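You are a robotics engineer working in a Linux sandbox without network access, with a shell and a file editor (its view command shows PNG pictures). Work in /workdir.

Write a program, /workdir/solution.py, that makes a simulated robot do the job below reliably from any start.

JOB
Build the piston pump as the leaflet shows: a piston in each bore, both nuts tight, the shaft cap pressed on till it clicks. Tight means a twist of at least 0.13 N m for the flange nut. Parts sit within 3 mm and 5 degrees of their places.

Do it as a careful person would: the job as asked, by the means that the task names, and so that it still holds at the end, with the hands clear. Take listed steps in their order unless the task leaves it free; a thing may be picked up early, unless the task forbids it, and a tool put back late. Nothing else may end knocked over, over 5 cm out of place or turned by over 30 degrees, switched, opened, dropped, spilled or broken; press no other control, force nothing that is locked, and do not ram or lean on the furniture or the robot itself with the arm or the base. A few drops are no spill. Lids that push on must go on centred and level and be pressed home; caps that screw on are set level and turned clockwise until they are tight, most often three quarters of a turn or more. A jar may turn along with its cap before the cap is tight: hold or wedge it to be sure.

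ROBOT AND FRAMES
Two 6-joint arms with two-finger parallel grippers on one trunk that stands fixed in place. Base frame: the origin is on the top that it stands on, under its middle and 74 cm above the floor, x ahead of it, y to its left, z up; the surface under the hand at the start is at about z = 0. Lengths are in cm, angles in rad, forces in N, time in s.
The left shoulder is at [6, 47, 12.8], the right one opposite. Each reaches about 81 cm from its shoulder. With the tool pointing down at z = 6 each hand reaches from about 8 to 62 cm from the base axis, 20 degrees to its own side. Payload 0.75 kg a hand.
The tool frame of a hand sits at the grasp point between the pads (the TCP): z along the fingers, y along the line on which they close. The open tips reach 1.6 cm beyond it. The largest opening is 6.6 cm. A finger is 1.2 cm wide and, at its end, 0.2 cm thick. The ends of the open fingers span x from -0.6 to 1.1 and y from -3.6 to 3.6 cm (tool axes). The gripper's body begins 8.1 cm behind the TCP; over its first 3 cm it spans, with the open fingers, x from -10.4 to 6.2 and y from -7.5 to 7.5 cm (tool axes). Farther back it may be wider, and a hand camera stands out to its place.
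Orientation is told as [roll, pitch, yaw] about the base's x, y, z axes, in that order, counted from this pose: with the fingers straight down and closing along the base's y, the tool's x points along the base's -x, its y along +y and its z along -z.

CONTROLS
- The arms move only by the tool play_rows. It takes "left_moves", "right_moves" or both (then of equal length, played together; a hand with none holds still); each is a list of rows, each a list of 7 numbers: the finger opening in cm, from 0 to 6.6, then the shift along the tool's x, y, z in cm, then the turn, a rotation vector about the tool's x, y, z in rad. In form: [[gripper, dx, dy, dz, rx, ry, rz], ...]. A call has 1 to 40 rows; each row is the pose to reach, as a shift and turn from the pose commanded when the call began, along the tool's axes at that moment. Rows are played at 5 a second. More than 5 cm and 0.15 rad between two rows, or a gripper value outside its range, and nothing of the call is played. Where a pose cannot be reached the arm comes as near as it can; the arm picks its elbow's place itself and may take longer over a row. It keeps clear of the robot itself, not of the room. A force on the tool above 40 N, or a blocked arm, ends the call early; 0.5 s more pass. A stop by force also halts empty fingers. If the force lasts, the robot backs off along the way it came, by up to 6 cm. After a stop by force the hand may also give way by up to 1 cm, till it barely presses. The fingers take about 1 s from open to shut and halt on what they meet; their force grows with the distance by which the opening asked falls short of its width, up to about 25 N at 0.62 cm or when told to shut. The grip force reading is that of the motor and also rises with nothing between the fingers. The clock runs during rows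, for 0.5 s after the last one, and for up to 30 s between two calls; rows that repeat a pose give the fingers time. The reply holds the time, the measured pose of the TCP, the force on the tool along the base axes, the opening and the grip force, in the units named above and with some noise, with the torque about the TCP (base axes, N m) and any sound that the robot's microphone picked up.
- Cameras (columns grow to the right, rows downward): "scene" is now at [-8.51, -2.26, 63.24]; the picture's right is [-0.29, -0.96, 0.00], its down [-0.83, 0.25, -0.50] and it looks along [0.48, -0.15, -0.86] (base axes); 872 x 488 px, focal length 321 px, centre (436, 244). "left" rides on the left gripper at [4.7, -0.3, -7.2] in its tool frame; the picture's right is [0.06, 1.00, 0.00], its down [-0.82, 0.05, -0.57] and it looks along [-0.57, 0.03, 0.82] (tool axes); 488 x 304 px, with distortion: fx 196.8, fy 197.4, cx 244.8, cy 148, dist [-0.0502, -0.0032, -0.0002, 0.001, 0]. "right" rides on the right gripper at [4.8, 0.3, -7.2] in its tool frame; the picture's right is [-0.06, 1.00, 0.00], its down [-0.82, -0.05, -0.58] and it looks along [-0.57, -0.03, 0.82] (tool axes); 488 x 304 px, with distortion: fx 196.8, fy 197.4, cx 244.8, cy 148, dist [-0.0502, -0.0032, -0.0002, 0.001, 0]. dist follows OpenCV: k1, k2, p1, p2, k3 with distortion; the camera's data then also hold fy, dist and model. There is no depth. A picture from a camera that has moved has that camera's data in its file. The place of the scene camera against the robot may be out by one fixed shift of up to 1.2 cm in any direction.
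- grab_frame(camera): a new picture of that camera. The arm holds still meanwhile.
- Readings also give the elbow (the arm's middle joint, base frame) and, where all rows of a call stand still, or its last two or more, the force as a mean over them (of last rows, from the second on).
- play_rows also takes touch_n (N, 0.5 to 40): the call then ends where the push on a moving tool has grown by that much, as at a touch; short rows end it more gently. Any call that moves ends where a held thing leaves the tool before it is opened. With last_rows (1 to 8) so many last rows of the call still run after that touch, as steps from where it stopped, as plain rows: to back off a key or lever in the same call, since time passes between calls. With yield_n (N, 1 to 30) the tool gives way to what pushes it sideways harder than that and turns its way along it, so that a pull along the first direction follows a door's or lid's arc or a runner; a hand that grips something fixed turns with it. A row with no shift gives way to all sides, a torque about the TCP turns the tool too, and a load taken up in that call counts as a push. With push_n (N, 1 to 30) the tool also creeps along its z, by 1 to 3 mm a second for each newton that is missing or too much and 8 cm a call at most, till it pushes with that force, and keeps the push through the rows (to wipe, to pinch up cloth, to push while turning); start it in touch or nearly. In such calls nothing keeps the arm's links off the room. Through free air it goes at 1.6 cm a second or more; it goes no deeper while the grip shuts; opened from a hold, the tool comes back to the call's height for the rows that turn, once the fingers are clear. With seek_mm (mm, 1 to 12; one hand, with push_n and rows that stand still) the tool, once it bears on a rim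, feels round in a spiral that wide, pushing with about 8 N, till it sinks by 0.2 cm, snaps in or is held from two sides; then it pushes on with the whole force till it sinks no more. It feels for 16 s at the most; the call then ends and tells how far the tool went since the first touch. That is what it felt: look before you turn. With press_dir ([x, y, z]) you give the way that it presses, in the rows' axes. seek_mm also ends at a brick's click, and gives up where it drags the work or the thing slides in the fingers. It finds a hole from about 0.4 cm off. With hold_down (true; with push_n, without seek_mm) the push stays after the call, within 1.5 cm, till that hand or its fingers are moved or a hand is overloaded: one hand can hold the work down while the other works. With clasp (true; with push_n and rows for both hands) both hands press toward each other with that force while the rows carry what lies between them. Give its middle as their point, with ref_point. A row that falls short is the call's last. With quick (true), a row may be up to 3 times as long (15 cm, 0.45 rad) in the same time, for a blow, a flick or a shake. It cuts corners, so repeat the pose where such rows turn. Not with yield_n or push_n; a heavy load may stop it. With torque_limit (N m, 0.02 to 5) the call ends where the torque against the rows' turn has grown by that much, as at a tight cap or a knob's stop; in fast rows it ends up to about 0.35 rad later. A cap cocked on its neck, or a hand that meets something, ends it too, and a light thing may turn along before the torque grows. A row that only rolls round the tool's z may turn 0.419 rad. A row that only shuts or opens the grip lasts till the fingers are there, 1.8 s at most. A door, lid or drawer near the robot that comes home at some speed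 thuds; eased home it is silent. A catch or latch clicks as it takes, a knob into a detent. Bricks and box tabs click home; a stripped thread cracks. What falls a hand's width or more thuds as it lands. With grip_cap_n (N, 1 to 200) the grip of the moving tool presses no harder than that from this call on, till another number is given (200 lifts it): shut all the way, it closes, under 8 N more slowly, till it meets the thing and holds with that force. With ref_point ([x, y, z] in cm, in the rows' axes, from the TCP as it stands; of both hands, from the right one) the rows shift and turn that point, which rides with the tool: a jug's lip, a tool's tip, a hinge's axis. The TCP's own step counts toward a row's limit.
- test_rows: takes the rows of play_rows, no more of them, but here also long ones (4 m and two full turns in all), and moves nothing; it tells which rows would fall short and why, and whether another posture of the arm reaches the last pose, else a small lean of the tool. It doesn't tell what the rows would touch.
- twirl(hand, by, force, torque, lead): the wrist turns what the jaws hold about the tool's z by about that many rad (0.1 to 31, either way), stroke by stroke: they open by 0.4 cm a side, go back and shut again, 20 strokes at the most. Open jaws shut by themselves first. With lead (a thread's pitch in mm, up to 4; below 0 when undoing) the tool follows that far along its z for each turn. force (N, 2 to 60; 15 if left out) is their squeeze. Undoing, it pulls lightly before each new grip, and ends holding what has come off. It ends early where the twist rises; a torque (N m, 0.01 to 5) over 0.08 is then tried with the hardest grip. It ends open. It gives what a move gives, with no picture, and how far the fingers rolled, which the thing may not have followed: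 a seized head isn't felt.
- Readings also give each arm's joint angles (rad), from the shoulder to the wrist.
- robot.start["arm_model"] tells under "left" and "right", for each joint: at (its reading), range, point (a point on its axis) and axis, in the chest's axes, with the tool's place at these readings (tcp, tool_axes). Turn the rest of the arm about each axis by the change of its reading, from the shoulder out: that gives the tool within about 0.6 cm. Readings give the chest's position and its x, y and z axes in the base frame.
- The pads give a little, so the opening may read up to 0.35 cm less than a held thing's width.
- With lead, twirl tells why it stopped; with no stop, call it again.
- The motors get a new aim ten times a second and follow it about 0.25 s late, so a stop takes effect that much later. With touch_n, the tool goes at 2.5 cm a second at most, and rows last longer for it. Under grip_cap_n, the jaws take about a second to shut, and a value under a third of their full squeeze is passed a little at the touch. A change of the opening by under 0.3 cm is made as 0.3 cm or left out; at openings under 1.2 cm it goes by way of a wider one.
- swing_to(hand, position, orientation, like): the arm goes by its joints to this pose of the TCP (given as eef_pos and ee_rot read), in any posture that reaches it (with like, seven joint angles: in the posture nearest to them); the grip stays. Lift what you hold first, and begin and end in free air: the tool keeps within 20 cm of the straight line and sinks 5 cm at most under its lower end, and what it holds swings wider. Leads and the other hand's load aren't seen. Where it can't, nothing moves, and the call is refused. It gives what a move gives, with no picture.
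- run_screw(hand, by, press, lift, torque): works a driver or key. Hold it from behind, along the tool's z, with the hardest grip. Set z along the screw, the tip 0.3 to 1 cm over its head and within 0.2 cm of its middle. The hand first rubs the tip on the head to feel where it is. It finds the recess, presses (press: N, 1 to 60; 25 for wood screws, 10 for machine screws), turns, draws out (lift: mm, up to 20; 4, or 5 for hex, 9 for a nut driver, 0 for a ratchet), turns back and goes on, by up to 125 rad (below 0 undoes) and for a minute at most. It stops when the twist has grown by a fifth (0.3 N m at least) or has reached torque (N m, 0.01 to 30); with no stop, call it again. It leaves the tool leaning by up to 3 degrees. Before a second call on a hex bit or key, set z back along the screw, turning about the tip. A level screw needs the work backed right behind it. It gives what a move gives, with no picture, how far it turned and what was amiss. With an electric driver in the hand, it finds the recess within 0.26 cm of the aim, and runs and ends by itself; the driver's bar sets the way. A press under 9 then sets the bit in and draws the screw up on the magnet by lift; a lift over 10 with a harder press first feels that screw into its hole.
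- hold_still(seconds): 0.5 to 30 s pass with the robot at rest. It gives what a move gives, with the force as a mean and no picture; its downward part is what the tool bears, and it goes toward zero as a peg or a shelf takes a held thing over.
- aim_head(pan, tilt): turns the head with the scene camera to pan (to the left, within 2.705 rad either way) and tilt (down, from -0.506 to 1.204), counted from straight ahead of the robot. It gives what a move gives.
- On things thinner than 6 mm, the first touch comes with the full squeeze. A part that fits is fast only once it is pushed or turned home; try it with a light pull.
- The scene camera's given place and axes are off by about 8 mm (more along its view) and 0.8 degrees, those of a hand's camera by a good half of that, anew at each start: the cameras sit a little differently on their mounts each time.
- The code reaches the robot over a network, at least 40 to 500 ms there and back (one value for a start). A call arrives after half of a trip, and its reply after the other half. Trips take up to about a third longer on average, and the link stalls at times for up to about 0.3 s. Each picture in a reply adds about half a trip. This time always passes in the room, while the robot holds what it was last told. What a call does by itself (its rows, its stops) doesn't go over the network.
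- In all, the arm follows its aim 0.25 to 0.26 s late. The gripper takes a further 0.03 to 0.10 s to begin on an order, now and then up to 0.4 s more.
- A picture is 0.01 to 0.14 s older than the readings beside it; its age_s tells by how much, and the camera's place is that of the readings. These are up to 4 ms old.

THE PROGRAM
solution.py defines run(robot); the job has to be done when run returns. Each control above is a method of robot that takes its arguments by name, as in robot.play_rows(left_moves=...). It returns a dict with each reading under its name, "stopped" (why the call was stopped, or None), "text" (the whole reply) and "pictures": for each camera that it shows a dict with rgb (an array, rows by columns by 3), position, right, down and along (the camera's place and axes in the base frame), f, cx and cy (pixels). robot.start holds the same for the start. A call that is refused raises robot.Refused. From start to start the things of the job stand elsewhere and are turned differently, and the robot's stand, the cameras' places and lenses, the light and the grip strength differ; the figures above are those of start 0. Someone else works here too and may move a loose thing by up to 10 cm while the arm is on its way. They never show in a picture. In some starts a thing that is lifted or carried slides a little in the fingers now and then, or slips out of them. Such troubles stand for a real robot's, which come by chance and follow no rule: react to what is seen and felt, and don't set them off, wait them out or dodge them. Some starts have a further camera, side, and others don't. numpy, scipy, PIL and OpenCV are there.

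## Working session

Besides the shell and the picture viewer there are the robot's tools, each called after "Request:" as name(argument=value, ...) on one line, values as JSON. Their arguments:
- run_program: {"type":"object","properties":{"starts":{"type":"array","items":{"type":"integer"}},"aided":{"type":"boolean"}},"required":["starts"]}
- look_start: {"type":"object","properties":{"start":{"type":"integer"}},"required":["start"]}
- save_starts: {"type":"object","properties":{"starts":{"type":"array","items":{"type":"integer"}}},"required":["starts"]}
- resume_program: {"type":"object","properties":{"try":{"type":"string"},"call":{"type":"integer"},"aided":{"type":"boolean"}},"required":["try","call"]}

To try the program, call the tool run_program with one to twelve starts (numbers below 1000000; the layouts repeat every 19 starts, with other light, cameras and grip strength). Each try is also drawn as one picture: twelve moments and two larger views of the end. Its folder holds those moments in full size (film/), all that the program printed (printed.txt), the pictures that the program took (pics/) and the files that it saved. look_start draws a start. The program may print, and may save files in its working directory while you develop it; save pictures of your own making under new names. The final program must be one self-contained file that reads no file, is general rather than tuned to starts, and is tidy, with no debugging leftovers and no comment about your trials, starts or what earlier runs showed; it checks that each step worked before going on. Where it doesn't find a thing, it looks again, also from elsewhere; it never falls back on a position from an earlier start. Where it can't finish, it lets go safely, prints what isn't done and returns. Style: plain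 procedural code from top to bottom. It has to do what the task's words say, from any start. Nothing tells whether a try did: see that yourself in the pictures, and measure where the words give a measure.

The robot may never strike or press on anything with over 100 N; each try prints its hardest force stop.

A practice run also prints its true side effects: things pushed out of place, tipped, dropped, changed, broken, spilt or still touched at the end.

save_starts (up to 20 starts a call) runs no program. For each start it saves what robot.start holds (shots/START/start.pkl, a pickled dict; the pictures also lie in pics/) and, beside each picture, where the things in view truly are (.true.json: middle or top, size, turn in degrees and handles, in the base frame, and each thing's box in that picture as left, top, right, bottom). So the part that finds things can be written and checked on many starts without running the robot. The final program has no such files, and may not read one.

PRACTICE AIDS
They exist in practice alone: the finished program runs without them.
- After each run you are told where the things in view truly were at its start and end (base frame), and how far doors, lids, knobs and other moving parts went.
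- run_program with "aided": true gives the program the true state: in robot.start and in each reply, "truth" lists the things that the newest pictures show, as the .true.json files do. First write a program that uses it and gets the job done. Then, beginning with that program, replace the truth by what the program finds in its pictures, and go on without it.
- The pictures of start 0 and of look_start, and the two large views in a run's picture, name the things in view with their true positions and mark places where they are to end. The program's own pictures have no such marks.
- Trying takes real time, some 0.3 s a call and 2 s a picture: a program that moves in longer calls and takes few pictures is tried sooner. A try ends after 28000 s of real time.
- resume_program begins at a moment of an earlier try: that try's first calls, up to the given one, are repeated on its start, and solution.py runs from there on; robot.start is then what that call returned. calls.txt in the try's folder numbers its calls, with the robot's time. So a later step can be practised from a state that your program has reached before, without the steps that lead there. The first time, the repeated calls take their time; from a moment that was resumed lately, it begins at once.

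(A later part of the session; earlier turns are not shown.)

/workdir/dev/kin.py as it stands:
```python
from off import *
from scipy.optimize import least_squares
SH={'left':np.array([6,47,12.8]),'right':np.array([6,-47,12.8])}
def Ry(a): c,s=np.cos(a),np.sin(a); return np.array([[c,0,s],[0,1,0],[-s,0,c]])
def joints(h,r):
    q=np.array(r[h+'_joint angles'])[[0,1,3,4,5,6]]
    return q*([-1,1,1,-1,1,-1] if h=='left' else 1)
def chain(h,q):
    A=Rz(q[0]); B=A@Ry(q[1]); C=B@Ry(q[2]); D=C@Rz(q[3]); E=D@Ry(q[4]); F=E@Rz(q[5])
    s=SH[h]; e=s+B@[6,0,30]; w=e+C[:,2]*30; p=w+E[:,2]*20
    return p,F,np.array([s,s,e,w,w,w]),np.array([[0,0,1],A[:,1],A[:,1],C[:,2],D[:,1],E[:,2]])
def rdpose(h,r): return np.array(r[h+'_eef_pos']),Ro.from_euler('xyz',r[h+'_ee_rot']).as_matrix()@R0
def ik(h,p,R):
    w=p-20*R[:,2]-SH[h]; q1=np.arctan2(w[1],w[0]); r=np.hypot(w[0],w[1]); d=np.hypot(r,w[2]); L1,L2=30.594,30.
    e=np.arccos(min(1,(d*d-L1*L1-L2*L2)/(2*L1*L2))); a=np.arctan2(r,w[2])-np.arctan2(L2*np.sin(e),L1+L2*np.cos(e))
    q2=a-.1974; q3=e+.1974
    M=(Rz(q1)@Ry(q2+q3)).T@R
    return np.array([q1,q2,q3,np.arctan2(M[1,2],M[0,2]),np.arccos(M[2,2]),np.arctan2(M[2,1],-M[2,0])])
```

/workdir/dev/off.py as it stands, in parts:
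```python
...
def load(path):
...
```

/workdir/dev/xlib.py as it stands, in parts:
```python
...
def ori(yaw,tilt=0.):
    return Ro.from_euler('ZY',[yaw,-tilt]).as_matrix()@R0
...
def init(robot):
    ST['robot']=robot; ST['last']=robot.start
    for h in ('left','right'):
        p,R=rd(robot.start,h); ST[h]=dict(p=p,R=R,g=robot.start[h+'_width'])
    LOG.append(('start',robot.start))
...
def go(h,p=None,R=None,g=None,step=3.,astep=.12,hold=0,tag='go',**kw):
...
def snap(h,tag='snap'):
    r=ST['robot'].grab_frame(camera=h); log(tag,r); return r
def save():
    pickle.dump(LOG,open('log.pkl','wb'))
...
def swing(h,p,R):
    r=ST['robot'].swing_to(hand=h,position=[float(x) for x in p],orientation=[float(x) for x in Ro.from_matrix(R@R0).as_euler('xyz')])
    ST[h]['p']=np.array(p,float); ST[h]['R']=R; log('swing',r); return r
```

```bash
cd /workdir/dev; cat > o7.py <<'E'
from kin import *
h='right'
Ls=[pickle.load(open(f,'rb')) for f in sys.argv[1:]]
q0=None
for rows in zip(*[L[1:] for L in Ls]):
    o=''
    for tag,r in rows:
        c=r['cmd'][h]; qc=ik(h,c['p'],c['R']); q=ik(h,*rdpose(h,r))
        if tag=='swing': q0=qc
        if q0 is None: continue
        if not o: o=tag[:4].ljust(5)+f"{r['t']:5.1f} {1e3*(qc-q0)[1]:4.0f}"
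        o+=' | '+' '.join(f'{x:5.1f}' for x in 1e3*(q-q0))
    print(o)
E
python3 o7.py ../runs/005_start0/log.pkl ../runs/005_start5/log.pkl
```

```text
swin   7.2    0 |   1.8   6.7  -8.6  -0.6  11.9   3.3 |   1.5   5.2  -4.2  -5.8   5.0   4.5
tri    8.3    5 |   1.9   6.9   7.0  -0.6   3.2   3.4 |   1.2   6.3   5.0   4.3   1.7   3.2
tri    9.5   10 |   2.3  11.6  15.0   6.0   2.4   5.8 |   1.5  15.4   8.4   4.4   7.1   3.5
tri   10.5   15 |   4.0  16.5  14.9   5.9   4.5   6.5 |   1.6  18.1  12.6   6.5  10.3   3.1
tri   11.6   20 |   5.4  25.1  17.7  12.8  12.0   8.0 |   5.8  25.1  15.1   6.2  13.8   5.3
tri   12.7   25 |   8.8  26.7  21.3  12.4  13.8  11.4 |   6.2  26.3  22.4  15.0  11.1   7.2
tri   13.8   30 |  10.0  34.0  27.0  17.7  12.8  11.2 |   9.0  33.3  23.8  16.1  15.7   7.7
tri   14.8   35 |  13.4  40.7  25.8  19.5  20.1  14.2 |  10.9  38.7  27.2  17.0  16.9   9.4
tri   15.8   40 |  13.3  44.4  29.4  24.7  22.7  14.8 |  15.8  41.4  36.2  17.7  19.1  14.1
tri   17.0   45 |  17.2  49.5  35.8  24.8  23.2  16.7 |  16.9  49.4  37.3  27.1  21.8  13.7
tri   18.0   50 |  16.8  54.4  37.6  31.1  27.3  16.6 |  18.1  54.9  36.6  27.3  30.0  14.1
tri   19.1   45 |  17.4  54.7  38.5  30.2  31.1  17.6 |  17.8  54.9  39.2  29.5  30.4  13.2
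tri   20.2   40 |  16.8  54.7  38.9  25.1  28.9  16.3 |  18.2  54.3  40.5  27.4  27.6  14.0
tri   21.3   35 |  17.4  56.1  35.9  18.0  28.6  16.8 |  17.9  55.2  38.3  22.3  29.1  13.2
tri   22.4   30 |  14.2  55.4  31.4  18.1  25.9  13.6 |  16.5  54.6  38.7  20.1  22.4  14.2
tri   23.6   25 |  13.1  54.8  30.4  15.0  16.6  12.1 |  13.9  54.3  38.0  14.0  18.5  13.3
tri   24.7   20 |  12.3  54.3  29.6  10.9  14.9  12.5 |   8.9  53.8  32.1  15.4  17.9   7.9
tri   25.7   15 |  10.6  54.4  23.5   6.8  14.0  12.0 |   8.8  52.1  31.8  13.3   8.9   8.3
tri   26.8   10 |   8.1  54.4  13.1   6.1  13.4   7.7 |   5.8  49.1  32.1  11.5   4.7   5.7
tri   27.8    5 |   5.4  49.6  13.0   4.3   3.4   5.4 |   3.8  43.2  27.2   6.4   2.5   5.2
tri   28.9   -0 |   4.5  46.4  12.7   1.2   2.9   5.5 |   2.4  38.2  21.5   6.5   0.3   3.7
tri   30.0   -5 |   0.5  42.2   6.8  -0.6   3.0   4.0 |   2.1  37.0  13.9  -5.5  -0.9   3.0
tri   31.1  -10 |  -1.7  37.7   2.2  -2.4  -0.9   2.3 |  -0.4  35.2   6.7  -5.1  -3.0   0.5
tri   32.1  -15 |  -6.7  30.0   0.9  -3.4  -3.9  -9.2 |  -3.6  25.8   6.5  -8.7  -8.3  -1.5
tri   33.2  -20 |  -7.0  24.2  -1.1  -7.4  -8.2  -8.2 |  -5.6  25.5  -2.7  -8.2  -7.8  -3.6
tri   34.3  -25 |  -7.8  22.8 -11.3 -16.8  -8.7 -10.0 |  -8.8  10.3  -1.6 -10.6 -17.8  -5.9
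tri   35.4  -30 |  -7.7  16.8 -13.2 -18.5 -13.9 -10.2 |  -7.7   9.0  -3.6 -19.8 -19.6  -3.9
tri   36.4  -35 | -12.0  11.8 -18.1 -18.2 -12.1 -15.5 | -11.4   6.2  -9.1 -19.1 -19.3  -6.7
tri   37.5  -40 | -13.6   5.3 -20.9 -18.6 -16.8 -16.8 | -12.9  -0.5  -9.8 -22.8 -25.9  -6.8
tri   38.7  -45 | -14.3  -0.0 -24.5 -28.0 -18.1 -17.3 | -19.9  -0.5 -19.2 -21.8 -24.9 -22.6
tri   39.8  -50 | -15.3  -5.2 -26.7 -29.5 -21.8 -17.7 | -19.9  -9.3 -22.0 -24.4 -31.4 -21.5
tri   40.8  -45 | -16.9  -7.0 -29.0 -24.7 -26.8 -20.6 | -20.2  -9.4 -24.3 -26.4 -30.0 -21.2
tri   41.9  -40 | -17.5  -7.0 -29.6 -21.3 -26.0 -22.3 | -20.2 -10.7 -23.6 -24.4 -26.5 -22.0
tri   43.0  -35 | -17.0  -8.3 -23.5 -22.1 -27.8 -19.5 | -19.5 -10.5 -21.1 -19.6 -25.9 -21.8
tri   44.0  -30 | -13.8  -7.2 -24.2 -22.5 -24.2 -18.4 | -15.5  -9.7 -18.4 -17.7 -23.3 -18.7
tri   45.1  -25 | -13.6  -8.1 -15.7 -18.0 -22.4 -10.0 | -12.4 -10.9 -16.4 -18.6 -19.1 -15.5
tri   46.2  -20 | -10.6  -8.5 -10.8 -14.1 -16.9  -6.5 | -12.4 -11.2 -13.4 -12.8 -18.6 -15.4
tri   47.4  -15 |  -9.8  -7.3 -11.9 -10.6  -7.8  -5.0 |  -8.3  -7.9 -12.0 -13.3  -7.3 -10.5
tri   48.5  -10 |  -6.5  -7.3  -7.1 -10.4  -7.7  -1.8 |  -7.5  -6.7  -8.0  -7.6  -5.4  -5.6
tri   49.6   -5 |  -5.9  -2.4  -2.4  -4.7  -6.2  -1.1 |  -5.2  -4.0  -2.7  -4.2  -6.3  -3.5
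tri   50.9   -0 |  -4.6   3.0   0.5   2.3  -2.6  -1.9 |  -3.8  -0.2   6.3  -3.3  -5.0  -3.3
step  52.1   50 |  18.2  53.9  34.9  22.8  28.7  18.3 |  11.2  49.2  40.6  27.9  28.0   5.9
hold  53.5   50 |  18.6  56.0  34.7  22.9  30.7  18.7 |  12.1  51.6  39.5  27.8  30.6   8.0
hold  55.4   50 |  18.3  55.3  39.0  22.9  28.3  18.4 |  12.5  50.7  43.4  27.8  28.7   8.3
hold  58.2   50 |  19.5  56.4  39.4  22.9  30.7  20.6 |  12.8  50.9  45.5  27.9  28.2   7.6
hold  63.1   50 |  19.9  57.3  40.8  23.0  31.4  20.1 |  13.7  52.3  47.9  27.8  28.4   9.4
hold  72.0   50 |  21.0  59.8  41.6  24.1  31.9  20.8 |  14.4  54.6  48.9  27.8  28.2  10.2
step  73.4  -50 | -18.8  -5.9 -28.5 -25.7 -17.2 -17.5 | -17.4   1.0 -34.1 -26.0 -22.5 -15.9
hold  74.7  -50 | -19.1  -8.5 -31.2 -27.5 -20.9 -17.1 | -17.8  -0.6 -35.9 -27.9 -23.1 -15.7
hold  76.5  -50 | -19.5  -9.8 -32.2 -27.3 -22.6 -17.4 | -17.3  -1.2 -37.8 -30.1 -23.6 -14.4
hold  79.4  -50 | -20.4 -11.2 -34.6 -27.0 -21.9 -18.5 | -17.6  -3.3 -39.1 -29.9 -25.3 -14.7
hold  84.3  -50 | -20.3 -13.2 -36.9 -26.9 -22.6 -18.3 | -18.2  -5.1 -41.4 -29.9 -26.2 -14.3
hold  93.2  -50 | -20.3 -15.9 -40.5 -28.8 -21.3 -17.7 | -18.9  -8.8 -43.3 -29.3 -26.6 -16.0
```

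```bash
cd /workdir/dev; cat > o7.py <<'E'
from kin import *
h='right'
L=pickle.load(open(sys.argv[1],'rb'))
q0=None
for tag,r in L[1:]:
        c=r['cmd'][h]; qc=ik(h,c['p'],c['R']); q=joints(h,r); p,R=rdpose(h,r); pf,Rf,_,_=chain(h,q)
        if tag=='swing': q0=qc
        if q0 is None: continue
        print(tag[:4].ljust(5)+f"{r['t']:5.1f} {1e3*(qc-q0)[1]:4.0f}"+' | '+' '.join(f'{x:5.1f}' for x in 1e3*(q-q0)),'| p-fk',(p-pf).round(2),(1e3*Ro.from_matrix(R@Rf.T).as_rotvec()).round(1), 'left',r['left_eef_pos'],r['left_ee_rot'],r['right_force'])
E
python3 o7.py ../runs/005_start0/log.pkl | awk 'NR<24 || NR>41'
```

```text
swin   7.2    0 |   1.6   8.1  -8.3  -2.0  10.6   3.0 | p-fk [-0.04 -0.01  0.08] [ 0.9  1.2 -0.3] left [27.84, 31.25, 34.58] [0.002, 0.007, -0.001] [-0.3, 2.4, 2.2]
tri    8.3    5 |   1.6   9.1   4.7  -0.0   3.6   3.0 | p-fk [-0.02 -0.05  0.04] [ 0.2 -0.7 -0. ] left [27.84, 31.25, 34.59] [0.002, 0.007, -0.001] [0.8, 2.0, 2.8]
tri    9.5   10 |   1.6  14.1  11.7   7.0   3.6   3.0 | p-fk [-0.03 -0.05  0.02] [ 0.2 -0.7 -2. ] left [27.84, 31.25, 34.59] [0.002, 0.007, -0.001] [-0.1, -1.4, 1.7]
tri   10.5   15 |   3.6  18.1  13.7   7.0   3.6   5.0 | p-fk [-0.01 -0.05  0.04] [-0.8 -0.6 -1. ] left [27.84, 31.25, 34.59] [0.002, 0.007, -0.001] [0.5, 1.7, 2.2]
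tri   11.6   20 |   5.6  28.1  15.7  12.0  12.6   7.0 | p-fk [-0.02 -0.04  0.09] [ 1.8  0.4 -1.3] left [27.85, 31.26, 34.6] [0.002, 0.007, -0.001] [-1.0, -2.5, -0.8]
tri   12.7   25 |   8.6  28.1  18.7  12.0  14.6  10.0 | p-fk [-0.03 -0.04 -0.01] [-0.2  0.7 -1.4] left [27.85, 31.26, 34.6] [0.002, 0.007, 0.0] [0.1, 0.7, 2.2]
tri   13.8   30 |   8.6  37.1  22.7  19.0  16.6  10.0 | p-fk [-0.05 -0.02  0.03] [ 2.1 -2.   0.3] left [27.85, 31.26, 34.6] [0.002, 0.007, 0.0] [0.5, -2.3, 0.6]
tri   14.8   35 |  12.6  42.1  24.7  19.0  19.6  14.0 | p-fk [-0.06 -0.02  0.03] [-0.1  0.6  0.5] left [27.85, 31.26, 34.6] [0.002, 0.007, 0.0] [1.5, 1.3, 2.0]
tri   15.8   40 |  14.6  48.1  27.7  24.0  23.6  14.0 | p-fk [ 0.04 -0.04  0.13] [ 2.9 -0.2 -2.2] left [27.85, 31.26, 34.6] [0.002, 0.007, 0.0] [-0.5, -0.1, 2.5]
tri   17.0   45 |  17.6  51.1  34.7  24.0  23.6  16.0 | p-fk [-0.   -0.02  0.05] [ 1.1  0.5 -1.2] left [27.85, 31.26, 34.6] [0.002, 0.007, 0.0] [0.5, -1.1, 1.4]
tri   18.0   50 |  17.6  56.1  36.7  31.0  28.6  17.0 | p-fk [ 0.04 -0.01  0.06] [ 2.  -0.6 -0.5] left [27.85, 31.26, 34.6] [0.002, 0.009, 0.0] [1.3, 1.3, 2.2]
tri   19.1   45 |  17.6  56.1  36.7  31.0  30.6  17.0 | p-fk [ 0.01 -0.06  0.01] [-1.2 -0.4 -0.7] left [27.85, 31.26, 34.61] [0.002, 0.009, 0.0] [-1.3, -4.1, -0.8]
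tri   20.2   40 |  17.6  56.1  36.7  24.0  28.6  17.0 | p-fk [-0.   -0.06  0.  ] [-0.7  1.4 -0.4] left [27.85, 31.26, 34.61] [0.002, 0.009, 0.0] [-1.4, -4.8, -0.4]
tri   21.3   35 |  17.6  56.1  36.7  19.0  28.6  17.0 | p-fk [0.04 0.01 0.02] [ 0.4 -1.2  0.1] left [27.85, 31.26, 34.61] [0.002, 0.009, 0.0] [-2.3, -4.9, -1.8]
tri   22.4   30 |  14.6  56.1  29.7  19.0  24.6  12.0 | p-fk [ 0.01 -0.08 -0.02] [-2.5  0.1 -1.8] left [27.85, 31.26, 34.61] [0.002, 0.009, 0.0] [-2.5, -3.9, -2.4]
tri   23.6   25 |  12.6  56.1  27.7  14.0  17.6  12.0 | p-fk [-0.05 -0.03 -0.02] [-0.   1.1  0.1] left [27.85, 31.26, 34.61] [0.002, 0.009, 0.0] [-0.2, 1.8, -0.8]
tri   24.7   20 |  12.6  56.1  27.7  10.0  16.6  10.0 | p-fk [-0.   -0.02  0.03] [ 1.8  0.5 -3. ] left [27.85, 31.26, 34.6] [0.002, 0.009, 0.0] [-0.9, -2.4, -2.5]
tri   25.7   15 |  10.6  56.1  22.7   9.0  14.6   9.0 | p-fk [ 0.04 -0.02  0.06] [ 0.8 -2.3 -2.6] left [27.85, 31.26, 34.6] [0.002, 0.009, 0.0] [-0.4, -2.3, -2.7]
tri   26.8   10 |   7.6  56.1  11.7   5.0  14.6   7.0 | p-fk [-0.05  0.    0.04] [ 1.8  0.6 -0.4] left [27.85, 31.26, 34.6] [0.002, 0.009, 0.0] [-0.6, -0.7, -3.1]
tri   27.8    5 |   5.6  51.1  11.7   3.0   3.6   5.0 | p-fk [-0.02 -0.02  0.04] [ 0.9  1.1 -0.9] left [27.85, 31.26, 34.6] [0.002, 0.009, 0.0] [1.1, 4.1, -1.4]
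tri   28.9   -0 |   3.6  49.1  10.7   2.0   3.6   5.0 | p-fk [-0.04 -0.02  0.07] [ 1.1 -1.1  0.5] left [27.92, 31.25, 34.63] [0.002, 0.005, 0.0] [-0.6, -1.2, -4.2]
tri   30.0   -5 |   0.6  44.1   4.7  -0.0   3.6   2.0 | p-fk [ 0.   -0.04  0.03] [ 0.3 -0.4 -2. ] left [27.9, 31.24, 34.61] [0.003, 0.005, -0.002] [-0.9, -0.6, -3.3]
tri   31.1  -10 |  -1.4  39.1  -0.3  -2.0   0.6   2.0 | p-fk [ 0.01 -0.04 -0.  ] [ 0.3 -0.4 -0.6] left [27.9, 31.24, 34.6] [0.003, 0.005, -0.002] [-0.3, 0.3, -3.1]
step  52.1   50 |  17.6  56.1  32.7  23.0  30.6  17.0 | p-fk [-0.03 -0.01  0.04] [ 1.7 -0.7 -0.8] left [27.86, 31.22, 34.52] [0.003, 0.005, -0.002] [0.4, 0.2, 2.2]
hold  53.5   50 |  17.6  56.1  34.7  23.0  30.6  17.0 | p-fk [-0.04  0.01  0.  ] [-0.1  0.1 -0.8] left [27.86, 31.22, 34.52] [0.003, 0.005, -0.002] [-0.1, 0.3, 2.4]
hold  55.4   50 |  19.6  58.1  36.7  23.0  30.6  17.0 | p-fk [ 0.06 -0.03  0.07] [ 2.7 -0.9 -2.8] left [27.86, 31.22, 34.52] [0.003, 0.005, -0.002] [0.0, 0.5, 2.3]
hold  58.2   50 |  19.6  58.1  38.7  23.0  30.6  19.0 | p-fk [ 0.   -0.02  0.06] [ 0.9 -0.3 -1.8] left [27.86, 31.22, 34.52] [0.003, 0.005, -0.002] [-0.1, -1.0, 0.4]
hold  63.1   50 |  19.6  60.1  38.7  24.0  31.6  19.0 | p-fk [-0.01 -0.05  0.07] [ 0.6 -1.2 -0.6] left [27.86, 31.22, 34.53] [0.003, 0.003, -0.002] [-0.1, -1.6, 0.6]
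hold  72.0   50 |  21.6  62.1  39.7  24.0  31.6  19.0 | p-fk [ 0.01 -0.06  0.05] [ 0.   0.2 -2.5] left [27.85, 31.23, 34.53] [0.003, 0.003, -0.002] [-0.4, -1.6, 1.5]
step  73.4  -50 | -18.4  -4.9 -28.3 -26.0 -18.4 -17.0 | p-fk [ 0.01 -0.03  0.05] [0.1 0.1 0. ] left [27.85, 31.23, 34.54] [0.003, 0.003, -0.002] [-0.2, 0.3, -2.1]
hold  74.7  -50 | -18.4  -5.9 -33.3 -28.0 -20.4 -17.0 | p-fk [ 0.01 -0.06  0.06] [ 1.1  0.  -0.7] left [27.85, 31.23, 34.54] [0.003, 0.003, -0.002] [0.2, 0.3, -2.2]
hold  76.5  -50 | -18.4  -5.9 -35.3 -28.0 -20.4 -17.0 | p-fk [ 0.03 -0.05  0.1 ] [ 3.  -0.6 -0.7] left [27.85, 31.23, 34.54] [0.003, 0.003, -0.002] [0.4, 0.9, -2.9]
hold  79.4  -50 | -20.4  -7.9 -36.3 -28.0 -20.4 -17.0 | p-fk [-0.02 -0.02  0.12] [ 3.1 -0.5  1.3] left [27.85, 31.23, 34.54] [0.003, 0.003, -0.002] [1.2, 1.7, -2.0]
hold  84.3  -50 | -20.4  -9.9 -40.3 -28.0 -20.4 -17.0 | p-fk [-0.04 -0.04  0.06] [ 2.2 -0.1  1.3] left [27.85, 31.23, 34.54] [0.003, 0.003, -0.002] [0.5, 2.5, -0.2]
hold  93.2  -50 | -20.4 -12.9 -42.3 -28.0 -22.4 -17.0 | p-fk [-0.01 -0.07  0.09] [-0.3 -1.   0.7] left [27.85, 31.23, 34.55] [0.003, 0.003, -0.002] [2.0, 1.6, -0.8]
```

```bash
cd /workdir && cat > dev/x4.py <<'E'
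def run(robot):
    init(robot); h='right'
    try:
        swing('right',[30,-35,20],ori(0.5,-.3)); swing('left',[24,32,16],ori(-.7,-.3))
        for h in('right','left'):
            for g in (6.6,5.8,4.5,3,1.6,0,6.6):
                go(h,g=g,hold=4); snap(h,'fing')
        swing('right',[30,-6,22],ori(1.0,0)); 
        swing('left',[28,7,22],ori(-1.5,0.7)); 
        for yaw in (0,1.57,3.1,-.6):
            for g in (6.6,1.6):
                go('right',R=ori(yaw,0),g=g,hold=4); snap('left','side')
    finally: save()
E
cat dev/xlib.py dev/x4.py > solution.py
```

```text
(no output)
```

Request:
run_program(starts=[0])

```text
start 0: the program ran to its end; ended at 79 s after 48 calls; force stops 0; side effects: none; picture: runs/006_start0/film.png
truly, at the start (base frame, cm): valve plate middle [43.1, 32.2, 2.7], turned -99.0 degrees; cylinder barrel middle [9.4, -13.6, 2.5], turned -91.0 degrees; guide collar middle [19.4, -20.8, 1.9], turned -91.0 degrees; retainer plate middle [41.8, 23.8, 2.6], turned -99.0 degrees; piston middle [5.6, 26.7, 3.6], turned -106.0 degrees; piston middle [4.5, 22.9, 3.6], turned -106.0 degrees; piston middle [3.4, 19.0, 3.6], turned -106.0 degrees; piston middle [2.3, 15.2, 3.6], turned -106.0 degrees; piston middle [8.9, 23.7, 3.6], turned -106.0 degrees; piston middle [7.8, 19.9, 3.6], turned -106.0 degrees; piston middle [6.7, 16.0, 3.6], turned -106.0 degrees; drive shaft middle [19.2, -31.8, 6.6], turned -91.0 degrees; thrust plate middle [40.5, 15.4, 2.7], turned -99.0 degrees; shaft bearing middle [19.1, -26.3, 1.8], turned -91.0 degrees; pump housing middle [31.3, -31.8, 4.9], turned -99.0 degrees; flange nut middle [14.6, -20.7, 1.9], turned -91.0 degrees
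truly, at the end (base frame, cm): valve plate middle [43.1, 32.2, 2.7], turned -99.0 degrees; cylinder barrel middle [9.4, -13.6, 2.5], turned -91.0 degrees; guide collar middle [19.4, -20.8, 1.9], turned -91.0 degrees; retainer plate middle [41.8, 23.8, 2.6], turned -99.0 degrees; piston middle [5.6, 26.7, 3.6], turned -106.0 degrees; piston middle [4.5, 22.9, 3.6], turned -106.0 degrees; piston middle [3.4, 19.0, 3.6], turned -106.0 degrees; piston middle [2.3, 15.2, 3.6], turned -106.0 degrees; piston middle [8.9, 23.7, 3.6], turned -106.0 degrees; piston middle [7.8, 19.9, 3.6], turned -106.0 degrees; piston middle [6.7, 16.0, 3.6], turned -106.0 degrees; drive shaft middle [19.2, -31.8, 6.6], turned -91.0 degrees; thrust plate middle [40.5, 15.4, 2.7], turned -99.0 degrees; shaft bearing middle [19.1, -26.3, 1.8], turned -91.0 degrees; pump housing middle [31.3, -31.8, 4.9], turned -99.0 degrees; flange nut middle [14.6, -20.7, 1.9], turned -91.0 degrees
0.82] rot [-0.479  1.109 -0.264] F [5.0, 2.0, 0.0] w 6.6 None
go right t 7.8 cmd [ 30. -35.  20.] err [ 0.2   0.07 -0.82] rot [-0.479  1.109 -0.264] F [4.4, 2.0, -0.2] w 5.8 None
go right t 10.4 cmd [ 30. -35.  20.] err [ 0.17  0.05 -0.8 ] rot [-0.479  1.109 -0.264] F [2.6, 1.7, -1.1] w 4.5 None
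go right t 13.1 cmd [ 30. -35.  20.] err [ 0.13  0.03 -0.77] rot [-0.479  1.109 -0.264] F [2.6, 1.6, -0.9] w 3.0 None
go right t 15.7 cmd [ 30. -35.  20.] err [ 0.11  0.02 -0.75] rot [-0.479  1.109 -0.264] F [2.9, 1.7, -0.8] w 1.6 None
go right t 18.3 cmd [ 30. -35.  20.] err [ 0.09  0.01 -0.73] rot [-0.479  1.109 -0.207] F [2.1, 1.3, 0.2] w 0.0 None
go right t 21.6 cmd [ 30. -35.  20.] err [ 0.06  0.01 -0.71] rot [-0.479  1.109 -0.207] F [2.9, 1.3, -0.9] w 6.6 None
go left t 24.0 cmd [24. 32. 16.] err [-0.07  0.06 -0.18] rot [0.226 0.184 0.269] F [-0.9, 0.7, 1.2] w 6.6 None
go left t 26.6 cmd [24. 32. 16.] err [-0.08  0.04 -0.19] rot [ 0.263  0.228 -0.017] F [-0.6, 0.5, 0.8] w 5.8 None
go left t 29.2 cmd [24. 32. 16.] err [-0.07  0.06 -0.2 ] rot [ 0.426  0.166 -0.126] F [-1.1, 0.7, 0.7] w 4.5 None
go left t 31.9 cmd [24. 32. 16.] err [-0.08  0.05 -0.21] rot [ 0.342  0.236 -0.092] F [0.3, -0.4, 0.4] w 3.0 None
go left t 34.5 cmd [24. 32. 16.] err [-0.05  0.08 -0.23] rot [ 0.342  0.236 -0.092] F [0.4, -0.9, 1.5] w 1.6 None
go left t 37.2 cmd [24. 32. 16.] err [-0.09  0.05 -0.24] rot [ 0.342  0.236 -0.092] F [-1.2, 1.1, 0.1] w 0.0 None
go left t 40.6 cmd [24. 32. 16.] err [-0.09  0.04 -0.26] rot [ 0.426  0.166 -0.068] F [-0.5, -0.7, 1.2] w 6.6 None
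go right t 48.3 cmd [30. -6. 22.] err [-0.02 -0.06 -0.66] rot [-0.919  0.512  0.405] F [0.3, -0.6, 1.0] w 6.6 None
go right t 51.4 cmd [30. -6. 22.] err [-0.03 -0.02 -0.66] rot [-0.802  0.573  0.004] F [-3.8, -4.7, -2.2] w 1.64 None
go right t 56.4 cmd [30. -6. 22.] err [ 0.01  0.01 -0.65] rot [-0.687  0.517 -0.06 ] F [-2.7, -5.4, -2.2] w 6.58 None
go right t 59.4 cmd [30. -6. 22.] err [ 0.02  0.03 -0.7 ] rot [-0.687  0.517 -0.06 ] F [-0.4, 0.1, 0.6] w 1.6 None
go right t 64.2 cmd [30. -6. 22.] err [ 0.03  0.02 -0.75] rot [-0.778  0.551 -0.34 ] F [-0.6, -2.0, -0.6] w 6.57 None
go right t 67.2 cmd [30. -6. 22.] err [ 0.03  0.06 -0.75] rot [-0.78   0.549  0.004] F [-1.8, -2.0, -0.8] w 1.61 None
go right t 75.6 cmd [30. -6. 22.] err [ 0.02  0.08 -0.85] rot [-0.916  0.487  0.114] F [-0.7, -0.9, 0.1] w 6.58 None
go right t 78.5 cmd [30. -6. 22.] err [ 0.02  0.08 -0.87] rot [-0.949  0.44   0.113] F [-0.2, -1.1, 0.4] w 1.65 None
```

```bash
cd /workdir; ls; ls dev runs runs/006_start0 runs/006_start0/pics; cat dev/xlib.py; cat dev/x4.py
```

```text
dev
pics
runs
shots
solution.py
start0
dev:
V0.pkl
V1.pkl
V2.pkl
V3.pkl
crop.py
kin.py
mont.py
o1.py
o2.py
o3.py
o4.py
o5.py
o6.py
o7.py
off.py
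p.json
x1.py
x2.py
x3.py
x4.py
xlib.py

runs:
002_start18
003_start0
004_start0
005_start0
005_start5
006_start0

runs/006_start0:
calls.txt
film
film.png
log.pkl
pics
printed.txt
solution.py

runs/006_start0/pics:
000_left.json
000_left.png
000_right.json
000_right.png
000_scene.json
000_scene.png
005_right.json
005_right.png
007_right.json
007_right.png
010_right.json
010_right.png
012_right.json
012_right.png
015_right.json
015_right.png
017_right.json
017_right.png
020_right.json
020_right.png
022_left.json
022_left.png
025_left.json
025_left.png
027_left.json
027_left.png
030_left.json
030_left.png
032_left.json
032_left.png
035_left.json
035_left.png
037_left.json
037_left.png
043_left.json
043_left.png
045_left.json
045_left.png
048_left.json
048_left.png
050_left.json
050_left.png
053_left.json
053_left.png
055_left.json
055_left.png
058_left.json
058_left.png
060_left.json
060_left.png
import numpy as np, pickle, time
from scipy.spatial.transform import Rotation as Ro
np.set_printoptions(precision=3,suppress=True,linewidth=200)
R0=np.diag([-1.,1,-1])
LOG=[]
ST={}
SH={'left':np.array([6,47,12.8]),'right':np.array([6,-47,12.8])}
def Rz(a): return Ro.from_rotvec([0,0,a]).as_matrix()
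def Ry(a): return Ro.from_rotvec([0,a,0]).as_matrix()
def wrap(a): return (a+np.pi)%(2*np.pi)-np.pi
def ik(h,p,R):
    w=p-20*R[:,2]-SH[h]; q1=np.arctan2(w[1],w[0]); r=np.hypot(w[0],w[1]); d=np.hypot(r,w[2]); L1,L2=30.594,30.
    if d>L1+L2-.5: return None
    e=np.arccos((d*d-L1*L1-L2*L2)/(2*L1*L2)); a=np.arctan2(r,w[2])-np.arctan2(L2*np.sin(e),L1+L2*np.cos(e))
    q2=a-.1974; q3=e+.1974
    M=(Rz(q1)@Ry(q2+q3)).T@R
    q5=np.arccos(M[2,2]); q4=np.arctan2(M[1,2],M[0,2]); q6=np.arctan2(M[2,1],-M[2,0])
    q=np.array([q1,q2,q3,q4,q5,q6])
    lo=np.array([-2.95,-1.7,.1,-2.95,.2,-2.93]); hi=np.array([2.95,1.15,3.,2.95,2.12,2.93])
    return q if (q>lo).all() and (q<hi).all() else None
def rd(r,h):
    return np.array(r[h+'_eef_pos']),Ro.from_euler('xyz',r[h+'_ee_rot']).as_matrix()@R0
def ori(yaw,tilt=0.):
    return Ro.from_euler('ZY',[yaw,-tilt]).as_matrix()@R0
def azi(h,p): return np.arctan2(p[1]-SH[h][1],p[0]-SH[h][0])
def cyl(h,p,R):
    a=azi(h,p)
    return np.array([np.hypot(*(p-SH[h])[:2]),a,p[2],*Ro.from_matrix(Rz(-a)@R@R0).as_euler('ZYX')])
def uncyl(h,c):
    return np.array([SH[h][0]+c[0]*np.cos(c[1]),SH[h][1]+c[0]*np.sin(c[1]),c[2]]),Rz(c[1])@Ro.from_euler('ZYX',c[3:]).as_matrix()@R0
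def init(robot):
    ST['robot']=robot; ST['last']=robot.start
    for h in ('left','right'):
        p,R=rd(robot.start,h); ST[h]=dict(p=p,R=R,g=robot.start[h+'_width'])
    LOG.append(('start',robot.start))
def log(tag,r):
    if 't' in r: ST['last']=r
    r=dict(r); r['cmd']={h:dict(ST[h]) for h in ('left','right')}
    LOG.append((tag,r))
def go(h,p=None,R=None,g=None,step=3.,astep=.12,hold=0,tag='go',**kw):
    s=ST[h]; p=s['p'] if p is None else np.array(p,float); R=s['R'] if R is None else R; g=s['g'] if g is None else g
    if ik(h,p,R) is None:
        print(tag,'UNREACHABLE',p); return None
    a,b=cyl(h,s['p'],s['R']),cyl(h,p,R)
    n=max(1,int(np.ceil(max((np.hypot(b[0]-a[0],b[2]-a[2])+abs(b[1]-a[1])*max(a[0],b[0]))/step,(abs(b[1]+b[3]-a[1]-a[3])+np.abs(b[4:]-a[4:]).sum())/astep))))
    P=[uncyl(h,a+(b-a)*k/n) for k in range(1,n+1)]; P+=[P[-1]]*hold
    while P:
        Q,P=P[:40],P[40:]
        rows=[[g,*(s['R'].T@(x-s['p'])),*Ro.from_matrix(s['R'].T@X).as_rotvec()] for x,X in Q]
        r=ST['robot'].play_rows(**{h+'_moves':[[float(x) for x in q] for q in rows]},**kw)
        s['p'],s['R']=Q[-1]; s['g']=g
        log(tag,r)
        if r['stopped']: break
    pm,Rm=rd(r,h)
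    print(tag,h,'t',r['t'],'cmd',s['p'],'err',pm-s['p'],'rot',np.degrees(Ro.from_matrix(Rm@s['R'].T).as_rotvec()),'F',r[h+'_force'],'w',r[h+'_width'],r['stopped'])
    return r
def snap(h,tag='snap'):
    r=ST['robot'].grab_frame(camera=h); log(tag,r); return r
def save():
    pickle.dump(LOG,open('log.pkl','wb'))
def fk(h,q):
    B=Rz(q[0])@Ry(q[1]); C=B@Ry(q[2]); F=C@Rz(q[3])@Ry(q[4])@Rz(q[5])
    return SH[h]+B@[6,0,30]+C[:,2]*30+F[:,2]*20,F
def goq(h,Q,g=None,tag='q',**kw):
    s=ST[h]; g=s['g'] if g is None else g
    P=[fk(h,q) for q in Q]
    rows=[[g,*(s['R'].T@(x-s['p'])),*Ro.from_matrix(s['R'].T@X).as_rotvec()] for x,X in P]
    r=ST['robot'].play_rows(**{h+'_moves':[[float(x) for x in q] for q in rows]},**kw)
    s['p'],s['R']=P[-1]; s['g']=g
    log(tag,r); return r
def swing(h,p,R):
    r=ST['robot'].swing_to(hand=h,position=[float(x) for x in p],orientation=[float(x) for x in Ro.from_matrix(R@R0).as_euler('xyz')])
    ST[h]['p']=np.array(p,float); ST[h]['R']=R; log('swing',r); return r
def run(robot):
    init(robot); h='right'
    try:
        swing('right',[30,-35,20],ori(0.5,-.3)); swing('left',[24,32,16],ori(-.7,-.3))
        for h in('right','left'):
            for g in (6.6,5.8,4.5,3,1.6,0,6.6):
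                go(h,g=g,hold=4); snap(h,'fing')
        swing('right',[30,-6,22],ori(1.0,0)); 
        swing('left',[28,7,22],ori(-1.5,0.7)); 
        for yaw in (0,1.57,3.1,-.6):
            for g in (6.6,1.6):
                go('right',R=ori(yaw,0),g=g,hold=4); snap('left','side')
    finally: save()
```

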